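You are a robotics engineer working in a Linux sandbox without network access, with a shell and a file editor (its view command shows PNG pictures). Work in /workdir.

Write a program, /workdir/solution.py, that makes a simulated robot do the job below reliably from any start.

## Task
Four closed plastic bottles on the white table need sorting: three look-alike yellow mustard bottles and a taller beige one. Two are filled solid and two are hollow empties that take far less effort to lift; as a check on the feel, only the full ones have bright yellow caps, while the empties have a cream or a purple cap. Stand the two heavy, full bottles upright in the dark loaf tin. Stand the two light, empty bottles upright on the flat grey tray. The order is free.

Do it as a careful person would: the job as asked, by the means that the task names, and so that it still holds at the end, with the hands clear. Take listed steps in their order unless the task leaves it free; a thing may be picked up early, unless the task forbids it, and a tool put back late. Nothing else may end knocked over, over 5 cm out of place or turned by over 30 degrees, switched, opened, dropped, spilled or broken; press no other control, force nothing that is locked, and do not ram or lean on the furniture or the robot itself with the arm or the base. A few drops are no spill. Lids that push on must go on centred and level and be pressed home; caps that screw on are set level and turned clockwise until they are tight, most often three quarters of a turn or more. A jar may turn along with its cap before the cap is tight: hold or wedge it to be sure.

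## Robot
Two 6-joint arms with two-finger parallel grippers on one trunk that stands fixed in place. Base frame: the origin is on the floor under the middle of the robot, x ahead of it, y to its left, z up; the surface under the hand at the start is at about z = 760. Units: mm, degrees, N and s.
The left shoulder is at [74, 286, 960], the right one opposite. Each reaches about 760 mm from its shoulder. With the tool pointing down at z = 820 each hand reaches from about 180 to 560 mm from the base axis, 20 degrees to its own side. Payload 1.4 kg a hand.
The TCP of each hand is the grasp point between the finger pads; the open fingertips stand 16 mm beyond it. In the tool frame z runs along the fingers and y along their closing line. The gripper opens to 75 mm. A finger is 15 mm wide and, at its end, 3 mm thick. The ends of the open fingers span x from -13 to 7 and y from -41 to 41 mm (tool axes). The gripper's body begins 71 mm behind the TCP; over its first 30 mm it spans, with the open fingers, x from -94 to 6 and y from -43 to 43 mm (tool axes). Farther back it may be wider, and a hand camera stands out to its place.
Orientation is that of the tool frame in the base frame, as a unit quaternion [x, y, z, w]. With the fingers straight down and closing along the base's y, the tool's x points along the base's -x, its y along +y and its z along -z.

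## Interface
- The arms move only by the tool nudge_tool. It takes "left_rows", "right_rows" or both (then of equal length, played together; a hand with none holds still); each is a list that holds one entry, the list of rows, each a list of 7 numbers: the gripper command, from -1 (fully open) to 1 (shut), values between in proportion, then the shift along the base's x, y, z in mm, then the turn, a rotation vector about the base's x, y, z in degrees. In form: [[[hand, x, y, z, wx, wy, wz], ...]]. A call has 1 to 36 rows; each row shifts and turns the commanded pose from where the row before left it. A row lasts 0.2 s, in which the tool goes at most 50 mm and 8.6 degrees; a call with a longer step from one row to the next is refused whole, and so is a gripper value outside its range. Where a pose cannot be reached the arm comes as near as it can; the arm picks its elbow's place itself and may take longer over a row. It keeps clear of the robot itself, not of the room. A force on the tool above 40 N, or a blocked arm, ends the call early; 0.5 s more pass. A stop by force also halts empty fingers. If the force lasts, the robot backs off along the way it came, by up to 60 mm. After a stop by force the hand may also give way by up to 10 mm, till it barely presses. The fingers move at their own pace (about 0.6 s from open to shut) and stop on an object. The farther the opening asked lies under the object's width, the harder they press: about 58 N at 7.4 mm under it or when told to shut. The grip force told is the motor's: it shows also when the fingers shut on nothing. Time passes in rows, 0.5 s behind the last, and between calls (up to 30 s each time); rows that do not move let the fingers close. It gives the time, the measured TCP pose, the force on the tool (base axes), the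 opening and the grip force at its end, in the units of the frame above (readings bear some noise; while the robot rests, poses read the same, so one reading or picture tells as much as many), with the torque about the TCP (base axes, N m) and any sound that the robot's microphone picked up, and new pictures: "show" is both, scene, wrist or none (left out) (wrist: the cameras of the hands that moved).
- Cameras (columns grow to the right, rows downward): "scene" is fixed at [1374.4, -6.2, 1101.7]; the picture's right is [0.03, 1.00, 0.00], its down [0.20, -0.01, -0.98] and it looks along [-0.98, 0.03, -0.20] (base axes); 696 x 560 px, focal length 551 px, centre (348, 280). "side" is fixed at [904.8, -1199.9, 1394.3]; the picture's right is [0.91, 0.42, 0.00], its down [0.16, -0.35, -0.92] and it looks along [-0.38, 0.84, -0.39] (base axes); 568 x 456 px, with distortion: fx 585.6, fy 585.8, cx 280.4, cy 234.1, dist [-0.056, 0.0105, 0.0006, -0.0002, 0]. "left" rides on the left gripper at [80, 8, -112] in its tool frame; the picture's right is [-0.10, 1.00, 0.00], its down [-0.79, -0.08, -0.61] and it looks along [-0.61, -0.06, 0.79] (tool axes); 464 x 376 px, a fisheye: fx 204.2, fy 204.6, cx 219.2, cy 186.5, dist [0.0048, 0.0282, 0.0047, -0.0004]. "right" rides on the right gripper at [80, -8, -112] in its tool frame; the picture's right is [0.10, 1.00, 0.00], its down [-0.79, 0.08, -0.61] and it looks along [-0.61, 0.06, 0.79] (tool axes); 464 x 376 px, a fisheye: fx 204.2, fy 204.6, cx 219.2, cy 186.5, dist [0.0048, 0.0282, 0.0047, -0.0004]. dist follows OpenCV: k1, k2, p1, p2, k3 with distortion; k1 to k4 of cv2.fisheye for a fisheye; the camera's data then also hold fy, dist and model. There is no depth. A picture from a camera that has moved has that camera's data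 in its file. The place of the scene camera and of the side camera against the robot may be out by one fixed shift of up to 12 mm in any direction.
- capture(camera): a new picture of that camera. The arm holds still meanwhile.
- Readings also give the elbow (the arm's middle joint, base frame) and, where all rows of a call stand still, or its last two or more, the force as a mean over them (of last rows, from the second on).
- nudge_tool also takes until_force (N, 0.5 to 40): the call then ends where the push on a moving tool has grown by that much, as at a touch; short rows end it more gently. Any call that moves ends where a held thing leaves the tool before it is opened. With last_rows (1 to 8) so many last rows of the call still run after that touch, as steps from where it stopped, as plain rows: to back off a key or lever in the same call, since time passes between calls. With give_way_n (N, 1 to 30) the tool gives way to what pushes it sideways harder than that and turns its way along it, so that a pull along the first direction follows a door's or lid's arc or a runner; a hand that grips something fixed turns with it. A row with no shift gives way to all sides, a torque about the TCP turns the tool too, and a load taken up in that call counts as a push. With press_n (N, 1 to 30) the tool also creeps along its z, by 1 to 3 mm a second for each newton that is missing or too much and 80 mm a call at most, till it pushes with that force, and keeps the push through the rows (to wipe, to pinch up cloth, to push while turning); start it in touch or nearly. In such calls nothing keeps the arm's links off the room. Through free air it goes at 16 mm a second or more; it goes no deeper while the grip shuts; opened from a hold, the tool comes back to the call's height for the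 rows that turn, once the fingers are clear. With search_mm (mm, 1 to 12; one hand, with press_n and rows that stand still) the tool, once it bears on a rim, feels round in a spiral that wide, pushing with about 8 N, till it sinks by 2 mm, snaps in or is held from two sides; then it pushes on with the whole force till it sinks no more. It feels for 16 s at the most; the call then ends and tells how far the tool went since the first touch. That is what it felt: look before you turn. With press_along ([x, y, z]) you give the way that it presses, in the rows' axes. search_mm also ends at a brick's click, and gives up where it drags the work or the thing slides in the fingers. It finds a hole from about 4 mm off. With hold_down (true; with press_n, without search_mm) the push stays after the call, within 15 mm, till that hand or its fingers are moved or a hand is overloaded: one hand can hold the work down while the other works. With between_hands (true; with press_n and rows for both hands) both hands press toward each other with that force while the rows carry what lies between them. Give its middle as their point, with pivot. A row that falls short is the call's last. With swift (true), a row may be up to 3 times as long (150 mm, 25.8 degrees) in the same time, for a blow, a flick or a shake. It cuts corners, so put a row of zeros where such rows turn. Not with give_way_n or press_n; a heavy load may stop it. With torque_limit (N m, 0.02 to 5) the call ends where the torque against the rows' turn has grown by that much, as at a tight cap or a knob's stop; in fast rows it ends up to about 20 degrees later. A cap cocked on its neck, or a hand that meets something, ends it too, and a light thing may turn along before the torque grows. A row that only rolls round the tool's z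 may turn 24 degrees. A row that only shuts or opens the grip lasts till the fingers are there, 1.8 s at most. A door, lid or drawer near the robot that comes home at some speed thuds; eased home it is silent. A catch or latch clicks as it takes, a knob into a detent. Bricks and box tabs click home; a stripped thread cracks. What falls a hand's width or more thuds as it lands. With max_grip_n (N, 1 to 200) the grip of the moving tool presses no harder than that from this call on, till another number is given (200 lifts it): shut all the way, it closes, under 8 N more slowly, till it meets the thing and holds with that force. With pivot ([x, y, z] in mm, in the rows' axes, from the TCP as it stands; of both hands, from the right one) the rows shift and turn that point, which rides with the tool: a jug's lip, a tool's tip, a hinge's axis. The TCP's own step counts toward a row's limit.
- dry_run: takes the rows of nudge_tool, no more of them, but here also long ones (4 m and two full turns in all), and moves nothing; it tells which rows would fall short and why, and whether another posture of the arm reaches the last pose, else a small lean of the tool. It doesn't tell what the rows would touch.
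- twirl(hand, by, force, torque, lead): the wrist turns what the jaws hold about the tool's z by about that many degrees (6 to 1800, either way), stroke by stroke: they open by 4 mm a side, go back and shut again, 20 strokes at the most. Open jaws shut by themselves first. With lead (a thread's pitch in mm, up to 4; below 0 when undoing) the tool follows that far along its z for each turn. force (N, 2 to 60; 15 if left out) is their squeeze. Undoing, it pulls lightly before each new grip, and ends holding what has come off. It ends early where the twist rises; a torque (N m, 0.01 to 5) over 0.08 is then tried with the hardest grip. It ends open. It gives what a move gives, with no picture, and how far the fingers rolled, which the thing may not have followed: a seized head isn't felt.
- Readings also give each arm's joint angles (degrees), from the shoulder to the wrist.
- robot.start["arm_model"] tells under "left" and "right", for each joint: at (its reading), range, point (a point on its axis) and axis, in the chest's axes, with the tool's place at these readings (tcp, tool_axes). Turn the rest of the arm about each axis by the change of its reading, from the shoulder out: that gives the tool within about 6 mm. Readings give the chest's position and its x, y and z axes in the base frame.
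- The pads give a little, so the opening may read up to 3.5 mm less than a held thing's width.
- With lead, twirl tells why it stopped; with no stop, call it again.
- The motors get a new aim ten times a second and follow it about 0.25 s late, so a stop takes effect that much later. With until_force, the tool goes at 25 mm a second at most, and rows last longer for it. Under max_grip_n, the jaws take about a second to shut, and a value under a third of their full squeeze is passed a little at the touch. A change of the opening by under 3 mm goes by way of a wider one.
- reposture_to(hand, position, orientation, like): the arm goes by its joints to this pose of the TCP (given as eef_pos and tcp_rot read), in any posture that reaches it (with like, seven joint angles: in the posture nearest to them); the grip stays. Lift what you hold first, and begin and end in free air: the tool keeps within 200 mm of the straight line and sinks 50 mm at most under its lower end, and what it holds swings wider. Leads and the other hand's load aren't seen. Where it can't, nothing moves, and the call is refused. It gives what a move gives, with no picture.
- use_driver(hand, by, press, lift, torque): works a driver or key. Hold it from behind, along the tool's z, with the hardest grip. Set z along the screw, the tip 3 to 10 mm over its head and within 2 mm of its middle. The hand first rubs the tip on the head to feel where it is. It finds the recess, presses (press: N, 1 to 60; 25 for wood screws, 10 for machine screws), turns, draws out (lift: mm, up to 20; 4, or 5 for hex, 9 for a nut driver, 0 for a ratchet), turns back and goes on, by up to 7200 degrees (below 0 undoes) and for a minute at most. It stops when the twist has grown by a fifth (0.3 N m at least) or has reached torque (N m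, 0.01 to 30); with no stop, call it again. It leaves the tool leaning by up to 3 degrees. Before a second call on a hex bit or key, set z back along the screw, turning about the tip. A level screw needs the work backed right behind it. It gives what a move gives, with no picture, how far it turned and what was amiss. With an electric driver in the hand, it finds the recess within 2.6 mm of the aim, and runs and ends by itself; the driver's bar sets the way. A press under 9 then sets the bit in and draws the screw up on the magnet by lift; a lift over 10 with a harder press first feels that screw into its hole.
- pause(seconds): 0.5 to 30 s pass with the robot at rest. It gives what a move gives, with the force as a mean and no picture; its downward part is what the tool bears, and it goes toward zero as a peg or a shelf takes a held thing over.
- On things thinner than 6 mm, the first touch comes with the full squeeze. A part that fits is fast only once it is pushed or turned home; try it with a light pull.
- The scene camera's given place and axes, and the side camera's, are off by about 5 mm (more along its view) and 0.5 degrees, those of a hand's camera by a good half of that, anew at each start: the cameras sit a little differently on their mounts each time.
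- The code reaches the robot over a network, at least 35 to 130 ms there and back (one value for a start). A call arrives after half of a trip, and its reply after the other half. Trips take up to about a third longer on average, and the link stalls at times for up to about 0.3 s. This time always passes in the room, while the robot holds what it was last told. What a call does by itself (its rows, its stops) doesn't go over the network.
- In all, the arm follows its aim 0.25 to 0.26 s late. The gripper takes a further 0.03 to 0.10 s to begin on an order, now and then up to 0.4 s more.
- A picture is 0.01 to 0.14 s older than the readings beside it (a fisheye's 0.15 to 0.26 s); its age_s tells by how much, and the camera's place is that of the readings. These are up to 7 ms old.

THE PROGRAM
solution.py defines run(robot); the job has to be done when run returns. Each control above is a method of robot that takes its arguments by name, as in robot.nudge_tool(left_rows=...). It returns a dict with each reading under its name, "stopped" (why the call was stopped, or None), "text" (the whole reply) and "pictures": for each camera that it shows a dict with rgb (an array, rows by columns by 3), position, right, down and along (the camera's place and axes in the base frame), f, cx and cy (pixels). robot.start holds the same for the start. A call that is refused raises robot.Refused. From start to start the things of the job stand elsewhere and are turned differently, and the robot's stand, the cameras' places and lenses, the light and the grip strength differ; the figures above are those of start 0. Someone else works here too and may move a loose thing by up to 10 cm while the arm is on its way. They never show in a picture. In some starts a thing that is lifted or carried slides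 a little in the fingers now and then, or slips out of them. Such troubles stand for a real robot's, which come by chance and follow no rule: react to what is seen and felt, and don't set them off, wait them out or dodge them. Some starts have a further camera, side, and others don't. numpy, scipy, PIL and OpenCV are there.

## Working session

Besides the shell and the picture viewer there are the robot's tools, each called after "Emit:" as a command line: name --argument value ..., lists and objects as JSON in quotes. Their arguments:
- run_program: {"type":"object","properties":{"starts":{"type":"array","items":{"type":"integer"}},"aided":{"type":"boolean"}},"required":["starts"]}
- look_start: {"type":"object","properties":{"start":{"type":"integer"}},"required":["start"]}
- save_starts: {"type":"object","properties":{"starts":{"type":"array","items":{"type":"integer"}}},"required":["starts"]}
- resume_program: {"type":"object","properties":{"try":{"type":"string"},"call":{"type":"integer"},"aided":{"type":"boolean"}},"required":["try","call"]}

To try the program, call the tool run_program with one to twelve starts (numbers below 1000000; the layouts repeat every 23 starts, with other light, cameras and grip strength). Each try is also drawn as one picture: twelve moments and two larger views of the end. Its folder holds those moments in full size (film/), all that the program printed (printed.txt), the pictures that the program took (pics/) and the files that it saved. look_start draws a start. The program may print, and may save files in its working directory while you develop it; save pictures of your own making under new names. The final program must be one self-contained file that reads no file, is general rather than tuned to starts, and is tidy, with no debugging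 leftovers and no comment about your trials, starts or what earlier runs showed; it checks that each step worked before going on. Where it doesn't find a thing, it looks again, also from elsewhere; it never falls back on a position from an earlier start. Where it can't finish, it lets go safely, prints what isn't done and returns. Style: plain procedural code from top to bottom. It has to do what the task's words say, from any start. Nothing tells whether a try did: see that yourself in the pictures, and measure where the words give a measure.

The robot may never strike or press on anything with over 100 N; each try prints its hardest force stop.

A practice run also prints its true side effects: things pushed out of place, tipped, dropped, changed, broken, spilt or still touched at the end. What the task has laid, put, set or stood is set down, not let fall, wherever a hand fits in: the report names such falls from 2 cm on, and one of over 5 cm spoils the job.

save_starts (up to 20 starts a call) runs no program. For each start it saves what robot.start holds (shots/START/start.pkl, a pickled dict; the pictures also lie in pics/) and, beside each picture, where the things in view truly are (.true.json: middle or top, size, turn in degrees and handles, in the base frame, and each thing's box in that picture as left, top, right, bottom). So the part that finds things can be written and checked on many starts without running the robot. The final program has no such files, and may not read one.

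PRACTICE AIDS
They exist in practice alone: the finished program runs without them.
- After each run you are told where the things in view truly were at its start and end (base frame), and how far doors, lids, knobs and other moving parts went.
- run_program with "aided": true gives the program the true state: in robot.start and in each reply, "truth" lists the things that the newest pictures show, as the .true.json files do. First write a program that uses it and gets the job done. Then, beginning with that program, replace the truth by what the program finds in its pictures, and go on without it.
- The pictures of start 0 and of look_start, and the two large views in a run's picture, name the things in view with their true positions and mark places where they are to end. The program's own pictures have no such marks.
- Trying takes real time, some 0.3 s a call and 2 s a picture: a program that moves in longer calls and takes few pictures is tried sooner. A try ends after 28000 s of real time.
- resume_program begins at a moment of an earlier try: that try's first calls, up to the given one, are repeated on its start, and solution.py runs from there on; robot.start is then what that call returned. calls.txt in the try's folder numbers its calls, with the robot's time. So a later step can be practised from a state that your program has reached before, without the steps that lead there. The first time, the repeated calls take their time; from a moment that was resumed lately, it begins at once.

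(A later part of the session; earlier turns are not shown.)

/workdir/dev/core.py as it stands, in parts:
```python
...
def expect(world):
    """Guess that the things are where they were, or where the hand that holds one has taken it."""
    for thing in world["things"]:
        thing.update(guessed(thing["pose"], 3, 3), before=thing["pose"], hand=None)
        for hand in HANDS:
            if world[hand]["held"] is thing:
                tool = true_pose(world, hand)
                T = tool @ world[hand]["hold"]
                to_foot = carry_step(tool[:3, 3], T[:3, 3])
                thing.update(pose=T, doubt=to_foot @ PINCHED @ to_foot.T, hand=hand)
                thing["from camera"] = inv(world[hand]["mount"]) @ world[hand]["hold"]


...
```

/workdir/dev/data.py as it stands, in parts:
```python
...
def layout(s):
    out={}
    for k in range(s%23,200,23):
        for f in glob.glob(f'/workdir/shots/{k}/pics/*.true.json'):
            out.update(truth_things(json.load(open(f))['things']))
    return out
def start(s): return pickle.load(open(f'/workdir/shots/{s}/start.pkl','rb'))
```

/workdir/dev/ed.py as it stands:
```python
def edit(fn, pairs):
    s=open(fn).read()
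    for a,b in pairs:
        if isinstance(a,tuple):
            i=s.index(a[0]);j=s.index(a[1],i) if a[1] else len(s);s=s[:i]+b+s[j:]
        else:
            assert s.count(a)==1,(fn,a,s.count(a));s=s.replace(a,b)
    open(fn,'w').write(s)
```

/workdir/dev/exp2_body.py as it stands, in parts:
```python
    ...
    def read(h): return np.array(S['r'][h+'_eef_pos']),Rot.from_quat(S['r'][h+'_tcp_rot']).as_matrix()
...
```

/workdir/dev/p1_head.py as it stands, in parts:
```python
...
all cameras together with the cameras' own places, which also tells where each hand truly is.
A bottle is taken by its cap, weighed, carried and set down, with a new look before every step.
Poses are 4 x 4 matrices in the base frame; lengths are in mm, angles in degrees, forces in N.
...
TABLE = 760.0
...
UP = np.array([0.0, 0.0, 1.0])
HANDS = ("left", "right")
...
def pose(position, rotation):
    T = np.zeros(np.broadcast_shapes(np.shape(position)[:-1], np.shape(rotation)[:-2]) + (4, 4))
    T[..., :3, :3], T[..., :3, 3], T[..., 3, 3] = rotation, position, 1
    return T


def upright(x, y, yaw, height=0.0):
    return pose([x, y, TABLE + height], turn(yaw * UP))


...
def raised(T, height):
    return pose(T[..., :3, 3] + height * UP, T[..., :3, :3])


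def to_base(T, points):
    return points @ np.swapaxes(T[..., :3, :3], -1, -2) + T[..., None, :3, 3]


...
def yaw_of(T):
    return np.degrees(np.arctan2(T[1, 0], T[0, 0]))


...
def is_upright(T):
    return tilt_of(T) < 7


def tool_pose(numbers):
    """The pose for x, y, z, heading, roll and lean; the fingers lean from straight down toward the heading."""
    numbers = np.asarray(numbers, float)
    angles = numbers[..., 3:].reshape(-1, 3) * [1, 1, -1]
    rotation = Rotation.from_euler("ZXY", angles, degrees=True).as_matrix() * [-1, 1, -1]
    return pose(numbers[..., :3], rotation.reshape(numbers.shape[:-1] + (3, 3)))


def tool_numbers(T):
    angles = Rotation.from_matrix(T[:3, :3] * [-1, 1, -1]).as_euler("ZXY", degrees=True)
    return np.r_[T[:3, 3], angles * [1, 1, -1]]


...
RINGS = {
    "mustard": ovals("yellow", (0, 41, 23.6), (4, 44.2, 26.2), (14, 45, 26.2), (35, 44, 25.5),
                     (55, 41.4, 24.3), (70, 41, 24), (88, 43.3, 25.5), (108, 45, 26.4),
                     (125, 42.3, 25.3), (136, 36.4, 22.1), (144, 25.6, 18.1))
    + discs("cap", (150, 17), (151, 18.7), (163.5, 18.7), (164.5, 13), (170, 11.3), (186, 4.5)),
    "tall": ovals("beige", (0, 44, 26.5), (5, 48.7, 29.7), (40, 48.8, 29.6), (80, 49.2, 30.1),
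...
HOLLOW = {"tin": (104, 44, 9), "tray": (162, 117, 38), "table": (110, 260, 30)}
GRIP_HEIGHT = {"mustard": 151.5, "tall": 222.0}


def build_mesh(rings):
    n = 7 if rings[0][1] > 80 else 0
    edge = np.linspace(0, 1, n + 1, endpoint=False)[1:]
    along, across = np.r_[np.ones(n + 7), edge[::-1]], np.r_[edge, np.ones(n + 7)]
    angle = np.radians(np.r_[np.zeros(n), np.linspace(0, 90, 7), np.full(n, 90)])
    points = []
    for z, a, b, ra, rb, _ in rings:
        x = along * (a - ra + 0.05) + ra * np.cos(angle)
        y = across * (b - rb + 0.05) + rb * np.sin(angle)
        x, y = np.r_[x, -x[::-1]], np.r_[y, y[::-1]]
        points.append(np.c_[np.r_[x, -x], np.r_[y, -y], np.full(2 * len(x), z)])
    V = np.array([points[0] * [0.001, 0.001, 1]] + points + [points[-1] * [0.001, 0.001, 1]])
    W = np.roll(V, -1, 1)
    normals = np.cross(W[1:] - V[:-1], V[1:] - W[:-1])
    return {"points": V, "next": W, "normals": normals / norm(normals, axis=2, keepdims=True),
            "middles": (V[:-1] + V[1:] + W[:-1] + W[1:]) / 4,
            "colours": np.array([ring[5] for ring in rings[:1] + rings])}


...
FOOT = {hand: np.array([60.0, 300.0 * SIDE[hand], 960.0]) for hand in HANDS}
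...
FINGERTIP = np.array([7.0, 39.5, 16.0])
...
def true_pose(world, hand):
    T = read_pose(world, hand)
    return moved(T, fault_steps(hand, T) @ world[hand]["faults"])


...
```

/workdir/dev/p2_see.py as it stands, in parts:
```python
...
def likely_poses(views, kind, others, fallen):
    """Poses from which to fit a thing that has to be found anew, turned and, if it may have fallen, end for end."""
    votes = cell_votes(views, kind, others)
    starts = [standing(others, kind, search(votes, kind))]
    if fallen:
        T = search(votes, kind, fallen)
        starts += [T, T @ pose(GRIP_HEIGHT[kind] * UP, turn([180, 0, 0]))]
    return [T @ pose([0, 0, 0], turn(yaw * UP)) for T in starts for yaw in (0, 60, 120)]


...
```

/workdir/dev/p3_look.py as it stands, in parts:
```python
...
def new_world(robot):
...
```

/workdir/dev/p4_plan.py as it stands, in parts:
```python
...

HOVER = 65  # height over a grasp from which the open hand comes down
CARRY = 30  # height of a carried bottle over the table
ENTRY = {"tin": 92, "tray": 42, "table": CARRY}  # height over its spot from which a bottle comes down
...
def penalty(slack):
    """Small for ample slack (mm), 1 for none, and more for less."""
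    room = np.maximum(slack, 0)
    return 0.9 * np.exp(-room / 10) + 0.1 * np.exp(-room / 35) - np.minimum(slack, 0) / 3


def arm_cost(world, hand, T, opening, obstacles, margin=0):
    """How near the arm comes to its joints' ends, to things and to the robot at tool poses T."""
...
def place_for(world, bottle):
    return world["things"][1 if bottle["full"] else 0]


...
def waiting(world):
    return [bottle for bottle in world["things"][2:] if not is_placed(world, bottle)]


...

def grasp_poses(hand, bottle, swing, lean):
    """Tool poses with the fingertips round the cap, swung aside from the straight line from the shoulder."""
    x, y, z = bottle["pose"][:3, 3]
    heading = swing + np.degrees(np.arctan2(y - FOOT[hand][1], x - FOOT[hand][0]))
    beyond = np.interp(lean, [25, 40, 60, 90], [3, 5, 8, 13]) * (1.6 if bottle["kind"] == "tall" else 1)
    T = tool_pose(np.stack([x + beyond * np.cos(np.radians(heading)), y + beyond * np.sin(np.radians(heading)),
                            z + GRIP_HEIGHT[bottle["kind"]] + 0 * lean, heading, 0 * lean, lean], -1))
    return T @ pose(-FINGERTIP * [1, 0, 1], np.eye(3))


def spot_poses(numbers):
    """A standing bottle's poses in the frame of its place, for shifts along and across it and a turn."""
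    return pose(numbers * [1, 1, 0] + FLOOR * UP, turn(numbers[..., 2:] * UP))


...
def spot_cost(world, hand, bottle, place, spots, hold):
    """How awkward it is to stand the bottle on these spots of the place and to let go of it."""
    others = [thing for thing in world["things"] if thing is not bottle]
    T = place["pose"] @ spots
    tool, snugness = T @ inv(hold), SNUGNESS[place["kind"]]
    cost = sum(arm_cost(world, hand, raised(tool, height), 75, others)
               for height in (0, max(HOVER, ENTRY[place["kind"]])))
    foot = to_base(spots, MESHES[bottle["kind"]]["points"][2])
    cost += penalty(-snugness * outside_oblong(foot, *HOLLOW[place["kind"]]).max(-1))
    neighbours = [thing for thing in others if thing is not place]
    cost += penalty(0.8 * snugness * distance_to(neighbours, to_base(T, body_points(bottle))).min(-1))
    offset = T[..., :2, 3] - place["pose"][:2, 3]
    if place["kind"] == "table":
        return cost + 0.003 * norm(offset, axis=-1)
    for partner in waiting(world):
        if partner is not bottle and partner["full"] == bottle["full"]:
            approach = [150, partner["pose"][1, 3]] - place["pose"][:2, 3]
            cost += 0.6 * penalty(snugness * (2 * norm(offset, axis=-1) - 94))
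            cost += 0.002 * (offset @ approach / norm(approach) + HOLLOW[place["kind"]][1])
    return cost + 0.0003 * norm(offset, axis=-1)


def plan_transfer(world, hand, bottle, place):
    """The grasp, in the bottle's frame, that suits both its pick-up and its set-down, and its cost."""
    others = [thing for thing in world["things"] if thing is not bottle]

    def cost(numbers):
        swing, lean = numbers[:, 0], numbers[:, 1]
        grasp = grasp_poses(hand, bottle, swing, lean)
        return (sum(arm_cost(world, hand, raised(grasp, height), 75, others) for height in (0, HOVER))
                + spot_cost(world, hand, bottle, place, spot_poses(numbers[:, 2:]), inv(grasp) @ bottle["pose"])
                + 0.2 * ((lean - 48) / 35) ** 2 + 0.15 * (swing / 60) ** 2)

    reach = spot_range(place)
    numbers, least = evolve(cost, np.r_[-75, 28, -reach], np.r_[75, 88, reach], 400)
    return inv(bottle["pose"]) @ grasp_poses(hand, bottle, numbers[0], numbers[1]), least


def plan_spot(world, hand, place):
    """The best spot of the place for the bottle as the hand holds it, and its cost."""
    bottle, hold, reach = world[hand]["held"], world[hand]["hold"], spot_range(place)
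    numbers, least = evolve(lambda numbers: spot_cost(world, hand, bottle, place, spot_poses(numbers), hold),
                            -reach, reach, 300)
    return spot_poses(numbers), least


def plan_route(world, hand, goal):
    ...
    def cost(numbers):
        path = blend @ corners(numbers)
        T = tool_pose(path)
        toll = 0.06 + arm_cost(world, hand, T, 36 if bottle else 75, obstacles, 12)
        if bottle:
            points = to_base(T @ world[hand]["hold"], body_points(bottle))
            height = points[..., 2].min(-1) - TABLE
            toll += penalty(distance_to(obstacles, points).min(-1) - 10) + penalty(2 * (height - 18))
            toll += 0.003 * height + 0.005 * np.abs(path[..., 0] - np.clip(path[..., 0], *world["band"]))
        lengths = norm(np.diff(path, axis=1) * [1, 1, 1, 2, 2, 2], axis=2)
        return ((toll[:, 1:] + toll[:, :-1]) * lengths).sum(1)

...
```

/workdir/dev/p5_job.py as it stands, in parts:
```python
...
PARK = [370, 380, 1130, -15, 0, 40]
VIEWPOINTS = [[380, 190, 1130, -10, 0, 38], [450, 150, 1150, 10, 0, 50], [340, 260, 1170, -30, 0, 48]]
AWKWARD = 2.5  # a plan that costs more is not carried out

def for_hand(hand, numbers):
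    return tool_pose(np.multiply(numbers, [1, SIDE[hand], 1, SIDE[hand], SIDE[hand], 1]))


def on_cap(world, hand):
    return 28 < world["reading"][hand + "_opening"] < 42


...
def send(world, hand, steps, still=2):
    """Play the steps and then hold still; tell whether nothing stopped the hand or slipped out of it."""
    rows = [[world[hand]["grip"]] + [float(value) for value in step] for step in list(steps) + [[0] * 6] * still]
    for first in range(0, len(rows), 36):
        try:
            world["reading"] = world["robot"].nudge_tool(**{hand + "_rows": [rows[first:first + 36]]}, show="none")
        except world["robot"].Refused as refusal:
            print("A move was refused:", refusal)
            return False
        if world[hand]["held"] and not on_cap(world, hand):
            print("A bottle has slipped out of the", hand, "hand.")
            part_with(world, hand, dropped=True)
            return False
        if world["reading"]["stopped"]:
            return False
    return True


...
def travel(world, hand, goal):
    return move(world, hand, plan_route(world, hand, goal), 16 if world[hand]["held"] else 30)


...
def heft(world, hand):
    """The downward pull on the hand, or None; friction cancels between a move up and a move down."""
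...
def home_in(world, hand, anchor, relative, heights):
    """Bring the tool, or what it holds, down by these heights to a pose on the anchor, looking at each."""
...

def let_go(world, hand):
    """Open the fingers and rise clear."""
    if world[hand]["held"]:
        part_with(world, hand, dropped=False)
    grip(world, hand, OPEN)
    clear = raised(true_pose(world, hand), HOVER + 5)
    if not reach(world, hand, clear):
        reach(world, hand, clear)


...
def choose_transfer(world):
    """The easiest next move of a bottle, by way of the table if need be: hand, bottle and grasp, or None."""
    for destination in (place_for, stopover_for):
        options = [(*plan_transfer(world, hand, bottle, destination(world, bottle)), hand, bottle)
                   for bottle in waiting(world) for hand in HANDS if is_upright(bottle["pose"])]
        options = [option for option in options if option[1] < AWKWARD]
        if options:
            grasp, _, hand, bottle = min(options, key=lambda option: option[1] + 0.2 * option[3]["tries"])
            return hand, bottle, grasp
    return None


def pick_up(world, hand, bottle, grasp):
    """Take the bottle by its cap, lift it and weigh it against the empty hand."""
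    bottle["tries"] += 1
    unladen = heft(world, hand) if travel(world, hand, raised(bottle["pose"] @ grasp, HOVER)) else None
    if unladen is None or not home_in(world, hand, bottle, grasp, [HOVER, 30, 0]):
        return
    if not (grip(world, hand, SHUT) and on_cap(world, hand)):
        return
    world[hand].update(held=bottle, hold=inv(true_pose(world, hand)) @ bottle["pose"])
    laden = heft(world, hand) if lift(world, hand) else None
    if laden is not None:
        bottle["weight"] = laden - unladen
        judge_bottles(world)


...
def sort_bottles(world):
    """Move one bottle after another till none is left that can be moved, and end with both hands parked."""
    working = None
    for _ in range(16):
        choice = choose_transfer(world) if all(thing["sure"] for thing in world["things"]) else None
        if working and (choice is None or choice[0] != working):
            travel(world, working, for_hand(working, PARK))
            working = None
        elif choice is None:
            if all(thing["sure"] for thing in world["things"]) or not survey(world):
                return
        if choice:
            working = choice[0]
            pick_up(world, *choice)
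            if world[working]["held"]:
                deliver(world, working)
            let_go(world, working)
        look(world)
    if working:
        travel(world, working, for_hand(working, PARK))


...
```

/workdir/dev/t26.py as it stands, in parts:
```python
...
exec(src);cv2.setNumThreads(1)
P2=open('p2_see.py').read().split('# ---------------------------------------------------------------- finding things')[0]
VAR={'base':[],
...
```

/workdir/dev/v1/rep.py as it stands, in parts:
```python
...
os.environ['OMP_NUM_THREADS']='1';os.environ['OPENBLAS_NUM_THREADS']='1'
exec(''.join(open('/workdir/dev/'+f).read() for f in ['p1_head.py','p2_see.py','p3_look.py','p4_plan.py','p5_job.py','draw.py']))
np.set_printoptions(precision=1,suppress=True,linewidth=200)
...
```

```bash
cd /workdir/dev; mkdir -p v21; cp p*.py v21/; python3 - <<'E'
from ed import edit
edit('p1_head.py',[('GRIP_HEIGHT = {"mustard": 151.5, "tall": 222.0}\n','''# Heights at which the fingertips can hold a bottle: round its cap, or on the flat sides of its body.
GRIP_HEIGHTS = {"mustard": {"cap": 151.5, "body": 98.0}, "tall": {"cap": 216.0}}
''')])
edit('p2_see.py',[('GRIP_HEIGHT[kind] * UP','GRIP_HEIGHTS[kind]["cap"] * UP')])
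edit('p4_plan.py',[('HOVER = 65 ','HOVER = 110 '),
(('def grasp_poses','def spot_poses'),'''def grasp_poses(hand, bottle, part, swing, lean):
    """Tool poses with the fingertips round this part, swung aside from the straight line from the shoulder."""
    x, y, z = bottle["pose"][:3, 3]
    heading = swing + np.degrees(np.arctan2(y - FOOT[hand][1], x - FOOT[hand][0]))
    if part == "body":
        heading -= (heading - yaw_of(bottle["pose"]) + 90) % 180 - 90
        lean = np.maximum(lean, 38)
    beyond = np.interp(lean, [25, 40, 60, 90], [3, 5, 8, 13]) * (1.6 if bottle["kind"] == "tall" else 1)
    T = tool_pose(np.stack([x + beyond * np.cos(np.radians(heading)), y + beyond * np.sin(np.radians(heading)),
                            z + GRIP_HEIGHTS[bottle["kind"]][part] + 0 * lean, heading, 0 * lean, lean], -1))
    return T @ pose(-FINGERTIP * [1, 0, 1], np.eye(3))


'''),
('''    cost = sum(arm_cost(world, hand, raised(tool, height), 75, others)
               for height in (0, max(HOVER, ENTRY[place["kind"]])))
''','''    cost = sum(arm_cost(world, hand, raised(tool, height), 75, others) for height in (0, HOVER))
'''),
('def plan_transfer(world, hand, bottle, place):','def plan_transfer(world, hand, bottle, part, place):'),
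('grasp = grasp_poses(hand, bottle, swing, lean)','grasp = grasp_poses(hand, bottle, part, swing, lean)'),
('grasp_poses(hand, bottle, numbers[0], numbers[1])','grasp_poses(hand, bottle, part, numbers[0], numbers[1])'),
])
E
cat > t31.py <<'E'
import os
os.environ['OMP_NUM_THREADS']='1';os.environ['OPENBLAS_NUM_THREADS']='1'
exec(''.join(open(f).read() for f in ['p1_head.py','p2_see.py','p3_look.py','p4_plan.py','p5_job.py']))
from data import *
import time,sys,types
np.set_printoptions(precision=0,suppress=True,linewidth=170)
def setpose(w,h,T):
    w['reading'][h+'_eef_pos']=T[:3,3];w['reading'][h+'_tcp_rot']=Rotation.from_matrix(T[:3,:3]).as_quat()
def one(s):
    d=dict(start(s));w=new_world(types.SimpleNamespace(start=d));L=layout(s);out=[f'layout {s}']
    w['things']=[dict(name=k,kind={'honey':'mustard','mild':'mustard','must':'mustard'}.get(k,k),pose=upright(*L[k]),full=k in('mild','must'),dropped=False,tries=0) for k in ['tray','tin','tall','honey','mild','must']]
    depths=[t['pose'][0,3] for t in w['things']];w['band']=min(depths),max(depths)
    for h in HANDS: setpose(w,h,for_hand(h,PARK))
    for n in range(7):
        W=waiting(w)
        if not W: break
        opts=[(plan_transfer(w,h,b,p,place_for(w,b)),h,b,place_for(w,b),p) for b in W for h in (HANDS[:1] if b['full'] else HANDS) for p in GRIP_HEIGHTS[b['kind']]]
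        best=min(opts,key=lambda o:o[0][1]+(o[4]=='cap' and o[2]['kind']=='mustard')*0.8)
        (g,c),h,b,pl,p=best
        allc=[(o[4],o[1][0],round(o[0][1],1)) for o in opts if o[2] is b and o[0][1]<9]
        G=b['pose']@g
        w[h]['held']=b;w[h]['hold']=inv(g)
        sp,c2=plan_spot(w,h,pl);T=pl['pose']@sp
        b['pose']=T;w[h]['held']=None;w[h]['hold']=np.eye(4)
        out.append(f"  {b['name']:5s} {h:5s} {p:4s} c {c:.2f} {c2:.2f} grasp {tool_numbers(G)[[0,1,3,5]]} place {tool_numbers(T@g)[[0,1,3]]} spot {sp[:2,3]} {yaw_of(sp):.0f} {allc}")
    return '\n'.join(out)
if __name__=='__main__':
    from multiprocessing import Pool
    for r in Pool(2).imap(one,range(23)): print(r)
E
time python3 t31.py > t31.out; sed 's/np.float64//g' t31.out
```

```text
layout 0
  tall  right cap  c 0.44 0.29 grasp [282. -72.  68.  55.] place [ 599. -387.   -4.] spot [ 77. -18.] -111 [('cap', 'l', (1.3)), ('cap', 'r', (0.4))]
  mild  left  body c 0.52 0.39 grasp [360. 168.   4.  38.] place [512. 355.   6.] spot [53.  0.] 32 [('cap', 'l', (0.4)), ('body', 'l', (0.5))]
  honey left  body c 0.91 0.48 grasp [655. -34. -67.  76.] place [ 450. -272.  -69.] spot [-95.  46.] -52 [('cap', 'l', (0.7)), ('body', 'l', (0.9)), ('cap', 'r', (0.4))]
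  must  left  cap  c 0.36 0.29 grasp [465.  -5.  -7.  51.] place [418. 401. -44.] spot [-51.  -0.] 28 [('cap', 'l', (0.4))]
layout 1
  tall  right cap  c 0.41 0.31 grasp [514. -28.  35.  68.] place [ 642. -483.  -22.] spot [-66. -40.] 0 [('cap', 'r', (0.4))]
  honey right body c 0.46 0.25 grasp [661. -34.  53.  67.] place [ 589. -338.   11.] spot [76. 16.] 104 [('cap', 'l', (2.3)), ('cap', 'r', (0.4)), ('body', 'r', (0.5))]
  mild  left  body c 0.61 0.44 grasp [424. 191. -93.  51.] place [673. 356.  -5.] spot [-51.  -9.] 1 [('cap', 'l', (0.5)), ('body', 'l', (0.6))]
  must  left  body c 0.55 0.39 grasp [676.  85.   8.  66.] place [571. 354. -20.] spot [49.  4.] 166 [('cap', 'l', (0.5)), ('body', 'l', (0.6))]
layout 2
  tall  right cap  c 0.37 0.31 grasp [409.   4.  42.  60.] place [ 615. -341.   -6.] spot [ 67. -40.] 180 [('cap', 'l', (1.6)), ('cap', 'r', (0.4))]
  honey right body c 0.40 0.26 grasp [606. -16. -10.  62.] place [ 454. -342.  -67.] spot [-80.  17.] 90 [('cap', 'l', (1.0)), ('body', 'l', (0.9)), ('cap', 'r', (0.3)), ('body', 'r', (0.4))]
  must  left  body c 0.76 0.59 grasp [631. 147.  34.  63.] place [513. 341.  38.] spot [-51.   9.] 0 [('cap', 'l', (0.4)), ('body', 'l', (0.8))]
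  mild  left  body c 1.17 0.61 grasp [428. 158.  63.  38.] place [605. 401.   2.] spot [55. -0.] 144 [('cap', 'l', (0.5)), ('body', 'l', (1.2))]
layout 3
  tall  right cap  c 0.33 0.25 grasp [485.  58.  40.  59.] place [ 510. -406.    3.] spot [-84. -20.] 90 [('cap', 'l', (1.0)), ('cap', 'r', (0.3))]
  mild  left  body c 0.53 0.32 grasp [380. 140. -93.  42.] place [537. 415.  -1.] spot [52. -1.] -30 [('cap', 'l', (0.4)), ('body', 'l', (0.5))]
  honey right body c 0.99 0.47 grasp [655.  90.  58.  76.] place [ 503. -254.  -42.] spot [ 66. -19.] -132 [('cap', 'l', (0.4)), ('cap', 'r', (0.5)), ('body', 'r', (1.0))]
  must  left  cap  c 0.38 0.31 grasp [498. 193. -40.  44.] place [446. 365.  57.] spot [-51.  -0.] 151 [('cap', 'l', (0.4)), ('body', 'l', (7.9))]
layout 4
  tall  right cap  c 0.40 0.32 grasp [ 593. -225.   12.   65.] place [ 623. -482.  -21.] spot [-73.  24.] 129 [('cap', 'r', (0.4))]
  mild  left  body c 0.56 0.38 grasp [406. -18.  29.  56.] place [445. 288. -59.] spot [53. -0.] 32 [('cap', 'l', (0.4)), ('body', 'l', (0.6))]
  must  left  body c 0.49 0.43 grasp [540.  12.   2.  53.] place [443. 177.  53.] spot [-55.  -0.] 144 [('cap', 'l', (0.4)), ('body', 'l', (0.5))]
  honey right body c 0.56 0.30 grasp [677.  11.  45.  69.] place [ 473. -476.  -78.] spot [73. 11.] 98 [('cap', 'r', (0.5)), ('body', 'r', (0.6))]
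layout 5
  tall  right cap  c 0.50 0.30 grasp [489. 194.  51.  75.] place [ 562. -197.  -18.] spot [ 84. -20.] 90 [('cap', 'l', (0.6)), ('cap', 'r', (0.5))]
  mild  left  body c 0.64 0.33 grasp [376. 388.  75.  50.] place [505. 620.  29.] spot [51.  9.] -0 [('cap', 'l', (0.5)), ('body', 'l', (0.6))]
  must  left  body c 0.42 0.37 grasp [493. 406.  -6.  41.] place [425. 560.  40.] spot [-49.  -5.] 11 [('cap', 'l', (0.3)), ('body', 'l', (0.4))]
  honey left  body c 0.36 0.19 grasp [679. 334. -40.  65.] place [ 407. -179.  -77.] spot [-66.   5.] -81 [('cap', 'l', (0.2)), ('body', 'l', (0.4))]
layout 6
  tall  right cap  c 0.46 0.32 grasp [544.  92.  36.  70.] place [ 637. -276.   21.] spot [-79. -21.] 70 [('cap', 'l', (1.0)), ('cap', 'r', (0.5))]
  mild  left  body c 0.47 0.41 grasp [434. 217. -71.  51.] place [648. 477.  15.] spot [51.  9.] -180 [('cap', 'l', (0.5)), ('body', 'l', (0.5))]
  must  left  body c 0.80 0.38 grasp [628. 217. -65.  62.] place [554. 437.  26.] spot [-49.  -5.] 11 [('cap', 'l', (0.4)), ('body', 'l', (0.8))]
  honey left  cap  c 0.49 0.29 grasp [730. 179.  -6.  77.] place [ 610. -110.  -42.] spot [73. 45.] -175 [('cap', 'l', (0.5)), ('body', 'l', (2.9))]
layout 7
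  tall  right cap  c 0.40 0.28 grasp [531.  59.  40.  70.] place [ 659. -172.    7.] spot [ 81. -18.] -86 [('cap', 'l', (0.7)), ('cap', 'r', (0.4))]
  mild  left  body c 0.38 0.34 grasp [481. 180.  18.  45.] place [504. 516.  27.] spot [53. -0.] 32 [('cap', 'l', (0.3)), ('body', 'l', (0.4))]
  must  left  cap  c 0.45 0.31 grasp [648. 276.  28.  61.] place [399. 527. -29.] spot [-51.   0.] -151 [('cap', 'l', (0.4))]
  honey left  cap  c 0.40 0.19 grasp [731. 153. -16.  75.] place [ 505. -144.  -22.] spot [-66.  18.] 50 [('cap', 'l', (0.4))]
layout 8
  tall  right cap  c 0.38 0.32 grasp [411. -30.  42.  57.] place [ 588. -428.  -17.] spot [ 81. -17.] -90 [('cap', 'r', (0.4))]
  must  left  body c 0.75 0.42 grasp [530. 133.  39.  51.] place [486. 408. -28.] spot [-53.   0.] 32 [('cap', 'l', (0.5)), ('body', 'l', (0.7))]
  mild  left  body c 0.70 0.54 grasp [ 405.  130. -104.   38.] place [541. 315. -26.] spot [54.  0.] -146 [('cap', 'l', (0.4)), ('body', 'l', (0.7))]
  honey right body c 1.04 0.48 grasp [645. -79. -38.  78.] place [ 444. -522.   20.] spot [-81. -54.] -1 [('body', 'l', (5.7)), ('cap', 'r', (0.3)), ('body', 'r', (1.0))]
layout 9
  tall  right cap  c 0.36 0.30 grasp [472.  12.  37.  62.] place [ 626. -328.   -1.] spot [81. 17.] -90 [('cap', 'l', (1.0)), ('cap', 'r', (0.4))]
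  mild  left  body c 0.48 0.43 grasp [526. 208.  39.  47.] place [404. 485.  73.] spot [-52.  -0.] -31 [('cap', 'l', (0.4)), ('body', 'l', (0.5))]
  must  left  body c 0.51 0.36 grasp [660. 344. -16.  51.] place [429. 385.  77.] spot [50.  0.] 153 [('cap', 'l', (0.5)), ('body', 'l', (0.5))]
  honey left  body c 1.03 0.47 grasp [705. 118. -63.  79.] place [ 577. -137.  -14.] spot [-104.  -42.] 81 [('cap', 'l', (0.5)), ('body', 'l', (1.0)), ('cap', 'r', (9.0))]
layout 10
  tall  right cap  c 0.30 0.25 grasp [414.  -3.  46.  56.] place [ 573. -366.  -26.] spot [-82. -18.] 91 [('cap', 'l', (1.0)), ('cap', 'r', (0.3))]
  must  left  body c 0.40 0.32 grasp [531. 195. -59.  42.] place [465. 454.  22.] spot [-53.   0.] 147 [('cap', 'l', (0.4)), ('body', 'l', (0.4))]
  mild  left  body c 0.46 0.33 grasp [334. 139. -60.  38.] place [410. 370.  67.] spot [47.  3.] -168 [('cap', 'l', (0.4)), ('body', 'l', (0.5))]
  honey right body c 0.76 0.37 grasp [666.  81.  44.  73.] place [ 527. -224.  -34.] spot [ 63. -22.] 38 [('cap', 'l', (0.4)), ('body', 'l', (2.3)), ('cap', 'r', (0.6)), ('body', 'r', (0.8))]
layout 11
  tall  right cap  c 0.39 0.29 grasp [438.  95.  43.  66.] place [ 642. -191.   18.] spot [ 68. -40.] 169 [('cap', 'l', (0.8)), ('cap', 'r', (0.4))]
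  honey right body c 0.77 0.39 grasp [625. 137.  52.  74.] place [498. -92.  -8.] spot [-76.  49.] -4 [('cap', 'l', (0.4)), ('body', 'l', (1.8)), ('cap', 'r', (0.6)), ('body', 'r', (0.8))]
  mild  left  cap  c 0.41 0.32 grasp [441. 210.  -5.  42.] place [509. 420.  34.] spot [-53.   0.] -32 [('cap', 'l', (0.4)), ('body', 'l', (1.4))]
  must  left  cap  c 0.35 0.28 grasp [533. 259. -25.  45.] place [415. 465.  -2.] spot [50.  0.] -27 [('cap', 'l', (0.4)), ('body', 'l', (6.5))]
layout 12
  tall  right cap  c 0.35 0.27 grasp [450. 101.  46.  61.] place [ 568. -168.   32.] spot [-69.  43.] 180 [('cap', 'l', (0.6)), ('cap', 'r', (0.4))]
  mild  left  body c 0.64 0.34 grasp [342. 361.  11.  38.] place [514. 486.  30.] spot [53.  0.] 32 [('cap', 'l', (0.5)), ('body', 'l', (0.6))]
  must  left  cap  c 0.39 0.29 grasp [497. 218.  31.  51.] place [409. 490. -27.] spot [-50.   0.] -153 [('cap', 'l', (0.4))]
  honey left  cap  c 0.38 0.19 grasp [708.  97. -20.  72.] place [ 427. -110.  -12.] spot [ 68. -14.] 63 [('cap', 'l', (0.4)), ('cap', 'r', (3.3))]
layout 13
  tall  right cap  c 0.37 0.25 grasp [519.  75.  37.  63.] place [ 496. -282.  -25.] spot [85. 21.] -90 [('cap', 'l', (0.7)), ('cap', 'r', (0.4))]
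  mild  left  body c 0.50 0.42 grasp [424. 156. -75.  50.] place [557. 539.  -8.] spot [-53.  -0.] 32 [('cap', 'l', (0.5)), ('body', 'l', (0.5))]
  must  left  body c 0.40 0.32 grasp [569. 229. -59.  59.] place [478. 605. -14.] spot [50.  0.] -154 [('cap', 'l', (0.4)), ('body', 'l', (0.4))]
  honey left  cap  c 0.24 0.14 grasp [666. 139. -12.  64.] place [ 440. -138.  -68.] spot [-63.  -1.] 97 [('cap', 'l', (0.2)), ('cap', 'r', (1.0))]
layout 14
  tall  right cap  c 0.35 0.29 grasp [434. -80.  22.  56.] place [ 530. -519.  -12.] spot [-81. -18.] 90 [('cap', 'l', (4.1)), ('cap', 'r', (0.3))]
  must  left  body c 0.46 0.35 grasp [615. 172. -27.  46.] place [533. 427.  58.] spot [53.  0.] -32 [('cap', 'l', (0.4)), ('body', 'l', (0.5))]
  honey right body c 0.76 0.36 grasp [747. -83.  21.  74.] place [ 546. -371.  -48.] spot [ 65. -17.] -130 [('cap', 'r', (0.6)), ('body', 'r', (0.8))]
  mild  left  body c 0.92 0.42 grasp [ 386.   58. -119.   38.] place [533. 324.  61.] spot [-51.  -0.] 151 [('cap', 'l', (0.4)), ('body', 'l', (0.9))]
layout 15
  tall  right cap  c 0.39 0.29 grasp [517.  26.  31.  58.] place [ 471. -369.  -18.] spot [70. 44.] 180 [('cap', 'l', (0.8)), ('cap', 'r', (0.4))]
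  mild  left  body c 0.40 0.34 grasp [394.  63.  15.  50.] place [620. 334.   2.] spot [51.  9.] 0 [('cap', 'l', (0.4)), ('body', 'l', (0.4))]
  must  left  body c 0.80 0.39 grasp [578. 183.  51.  57.] place [517. 320.  31.] spot [-51.  -0.] 29 [('cap', 'l', (0.4)), ('body', 'l', (0.8))]
  honey left  body c 0.86 0.38 grasp [614.  41. -85.  76.] place [ 417. -190.  -16.] spot [-97. -35.] 84 [('cap', 'l', (0.3)), ('body', 'l', (0.9)), ('cap', 'r', (0.4)), ('body', 'r', (3.4))]
layout 16
  tall  right cap  c 0.35 0.26 grasp [479.  62.  46.  65.] place [ 643. -286.   -5.] spot [ 82. -18.] 90 [('cap', 'l', (0.9)), ('cap', 'r', (0.4))]
  honey right body c 0.32 0.20 grasp [623. -35.  -6.  61.] place [ 497. -233.   64.] spot [-69.   9.] -105 [('cap', 'l', (0.4)), ('body', 'l', (0.4)), ('cap', 'r', (0.3)), ('body', 'r', (0.3))]
  mild  left  body c 0.41 0.34 grasp [461. 187. -78.  49.] place [474. 501. -19.] spot [-53.   0.] 148 [('cap', 'l', (0.3)), ('body', 'l', (0.4))]
  must  left  body c 0.44 0.38 grasp [624. 160.   6.  51.] place [373. 478. -13.] spot [50. -0.] 154 [('cap', 'l', (0.4)), ('body', 'l', (0.4))]
layout 17
  tall  right cap  c 0.30 0.25 grasp [411.   1.  49.  54.] place [ 495. -466.  -53.] spot [-82. -19.] 95 [('cap', 'l', (1.5)), ('cap', 'r', (0.3))]
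  mild  left  body c 0.49 0.33 grasp [410. 163. -91.  46.] place [552. 407.  25.] spot [-53.  -0.] 32 [('cap', 'l', (0.4)), ('body', 'l', (0.5))]
  must  left  cap  c 0.38 0.29 grasp [538. 216.  21.  54.] place [449. 421. -40.] spot [50. -0.] 27 [('cap', 'l', (0.4))]
  honey left  body c 0.85 0.45 grasp [675. 101. -68.  76.] place [ 397. -305.  -78.] spot [85. 57.] -175 [('cap', 'l', (0.6)), ('body', 'l', (0.9)), ('cap', 'r', (0.8))]
layout 18
  tall  right cap  c 0.37 0.31 grasp [499. -27.  31.  55.] place [ 496. -436.  -27.] spot [68. 42.] -0 [('cap', 'l', (1.1)), ('cap', 'r', (0.4))]
  mild  left  body c 0.47 0.36 grasp [379.  91. -25.  39.] place [433. 358.  50.] spot [53.  0.] 148 [('cap', 'l', (0.4)), ('body', 'l', (0.5))]
  must  left  body c 0.68 0.43 grasp [623.  82.  32.  67.] place [417. 254.  57.] spot [-49.  -0.] -25 [('cap', 'l', (0.4)), ('body', 'l', (0.7))]
  honey right cap  c 7.56 0.35 grasp [779. -48.  19.  88.] place [ 536. -296.  -46.] spot [-74.  17.] -65 [('cap', 'r', (7.6))]
layout 19
  tall  right cap  c 0.36 0.26 grasp [475.  26.  45.  65.] place [ 621. -485.  -25.] spot [ 80. -16.] -89 [('cap', 'r', (0.4))]
  mild  left  body c 0.65 0.36 grasp [415. 254. -17.  46.] place [608. 457.  22.] spot [51.  9.] 180 [('cap', 'l', (0.5)), ('body', 'l', (0.7))]
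  must  left  body c 0.42 0.36 grasp [453. 149.  -1.  43.] place [521. 407.  33.] spot [-49.  -5.] -169 [('cap', 'l', (0.4)), ('body', 'l', (0.4))]
  honey right cap  c 0.66 0.24 grasp [727.   3.  25.  85.] place [ 535. -367.  -53.] spot [-60.   0.] -76 [('cap', 'l', (2.2)), ('body', 'l', (2.7)), ('cap', 'r', (0.7))]
layout 20
  tall  right cap  c 0.39 0.33 grasp [418. -20.  35.  56.] place [ 550. -433.    3.] spot [68. 42.] -1 [('cap', 'l', (1.7)), ('cap', 'r', (0.4))]
  mild  left  body c 0.42 0.34 grasp [408. 131.  40.  48.] place [518. 475.  48.] spot [53.  0.] -32 [('cap', 'l', (0.4)), ('body', 'l', (0.4))]
  honey right cap  c 0.42 0.24 grasp [627.  26.  32.  67.] place [ 562. -276.  -41.] spot [-67. -36.] -18 [('cap', 'l', (1.0)), ('body', 'l', (5.0)), ('cap', 'r', (0.4))]
  must  left  cap  c 0.44 0.38 grasp [541. 129.   4.  50.] place [499. 369.  31.] spot [-54.  -0.] -146 [('cap', 'l', (0.4)), ('body', 'l', (2.6))]
layout 21
  tall  right cap  c 0.36 0.29 grasp [552. -69.  31.  61.] place [ 588. -466.  -27.] spot [ 68. -39.] 12 [('cap', 'l', (2.0)), ('cap', 'r', (0.4))]
  mild  left  body c 0.39 0.33 grasp [377.  21. -72.  46.] place [551. 331.  31.] spot [-53.  -0.] -147 [('cap', 'l', (0.3)), ('body', 'l', (0.4))]
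  must  left  body c 0.61 0.43 grasp [659.  94.  15.  62.] place [445. 336. -30.] spot [51. -0.] -28 [('cap', 'l', (0.4)), ('body', 'l', (0.6))]
  honey right body c 0.60 0.33 grasp [721. -61.  19.  70.] place [ 483. -353.   46.] spot [-74.  15.] 74 [('cap', 'l', (1.4)), ('cap', 'r', (0.6)), ('body', 'r', (0.6))]
layout 22
  tall  right cap  c 0.46 0.31 grasp [463.  50.  48.  74.] place [ 711. -263.   -0.] spot [-76.  15.] -76 [('cap', 'l', (1.1)), ('cap', 'r', (0.5))]
  honey right body c 0.42 0.22 grasp [621.  14.   3.  63.] place [ 565. -226.   57.] spot [ 67. -14.] -119 [('cap', 'l', (0.6)), ('body', 'l', (0.6)), ('cap', 'r', (0.3)), ('body', 'r', (0.4))]
  mild  left  body c 1.13 0.74 grasp [545. 151.  -4.  56.] place [668. 482.  43.] spot [-60.   0.] -45 [('cap', 'l', (0.7)), ('body', 'l', (1.1))]
  must  left  body c 0.56 0.45 grasp [476. 257.  52.  63.] place [663. 365.  50.] spot [56.  0.] -38 [('cap', 'l', (0.4)), ('body', 'l', (0.6))]
real	8m8.397s
user	15m10.118s
sys	0m29.329s
```

```bash
cd /workdir/dev; python3 - <<'E'
from ed import edit
edit('p1_head.py',[(('# Heights at which the fingertips','\n\ndef build_mesh'),'''# Where a bottle can be held: the fingertips' height on it, and how far it may slide before it is lost.
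GRIPS = {"mustard": {"cap": (151.5, 8), "body": (98, 40)}, "tall": {"cap": (216, 24)}}
'''),
('A bottle is taken by its cap, weighed,','A bottle is gripped, weighed,')])
edit('p2_see.py',[('GRIP_HEIGHTS[kind]["cap"] * UP','GRIPS[kind]["cap"][0] * UP')])
edit('p4_plan.py',[('HOVER = 110  # height over a grasp from which the open hand comes down\n',''),
('GRIP_HEIGHTS[bottle["kind"]][part]','GRIPS[bottle["kind"]][part][0]'),
('def spot_poses(numbers):','''def hover(bottle, tool):
    """The rise from a tool pose that takes the fingertips well over such a bottle."""
    return TABLE + RINGS[bottle["kind"]][-1][0] + 30 - to_base(tool, FINGERTIP * [[1, 0, 1]])[..., 2].mean()


def spot_poses(numbers):'''),
('''    cost = sum(arm_cost(world, hand, raised(tool, height), 75, others) for height in (0, HOVER))
''','''    cost = sum(arm_cost(world, hand, raised(tool, height), 75, others)
               for height in (0, max(hover(bottle, tool), ENTRY[place["kind"]])))
'''),
('75, others) for height in (0, HOVER))','75, others) for height in (0, hover(bottle, grasp)))'),
('+ 0.2 * ((lean - 48) / 35) ** 2 + 0.15 * (swing / 60) ** 2)','+ penalty(GRIPS[bottle["kind"]][part][1]) + 0.2 * ((lean - 48) / 35) ** 2 + 0.15 * (swing / 60) ** 2)'),
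('arm_cost(world, hand, T, 36 if bottle else 75, obstacles, 12)','arm_cost(world, hand, T, world["reading"][hand + "_opening"], obstacles, 12)'),
])
edit('p5_job.py',[('AWKWARD = 2.5','AWKWARD = 2.8'),
('''def on_cap(world, hand):
    return 28 < world["reading"][hand + "_opening"] < 42''','''def on_bottle(world, hand):
    return 28 < world["reading"][hand + "_opening"] < 58'''),
('and not on_cap(world, hand):','and not on_bottle(world, hand):'),
('and on_cap(world, hand)):','and on_bottle(world, hand)):'),
('''def let_go(world, hand):
    """Open the fingers and rise clear."""''','''def let_go(world, hand, bottle):
    """Open the fingers and rise clear of the bottle."""'''),
('''    clear = raised(true_pose(world, hand), HOVER + 5)
''','''    tool = true_pose(world, hand)
    clear = raised(tool, max(hover(bottle, tool) + 8, 0))
'''),
('''        options = [(*plan_transfer(world, hand, bottle, destination(world, bottle)), hand, bottle)
                   for bottle in waiting(world) for hand in HANDS if is_upright(bottle["pose"])]''',
'''        options = [(*plan_transfer(world, hand, bottle, part, destination(world, bottle)), hand, bottle)
                   for bottle in waiting(world) if is_upright(bottle["pose"])
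                   for hand in HANDS for part in GRIPS[bottle["kind"]]]'''),
('"""Take the bottle by its cap, lift it','"""Grip the bottle, lift it'),
('''    unladen = heft(world, hand) if travel(world, hand, raised(bottle["pose"] @ grasp, HOVER)) else None
    if unladen is None or not home_in(world, hand, bottle, grasp, [HOVER, 30, 0]):''',
'''    height = hover(bottle, bottle["pose"] @ grasp)
    unladen = heft(world, hand) if travel(world, hand, raised(bottle["pose"] @ grasp, height)) else None
    if unladen is None or not home_in(world, hand, bottle, grasp, [height, 0.4 * height, 0]):'''),
('''            working = choice[0]
            pick_up(world, *choice)''','''            working, bottle, grasp = choice
            pick_up(world, working, bottle, grasp)'''),
('let_go(world, working)','let_go(world, working, bottle)'),
])
E
grep -n "HOVER\|on_cap\|GRIP_H" p*.py; sh mk.sh
```

```text
1199 core.py
```

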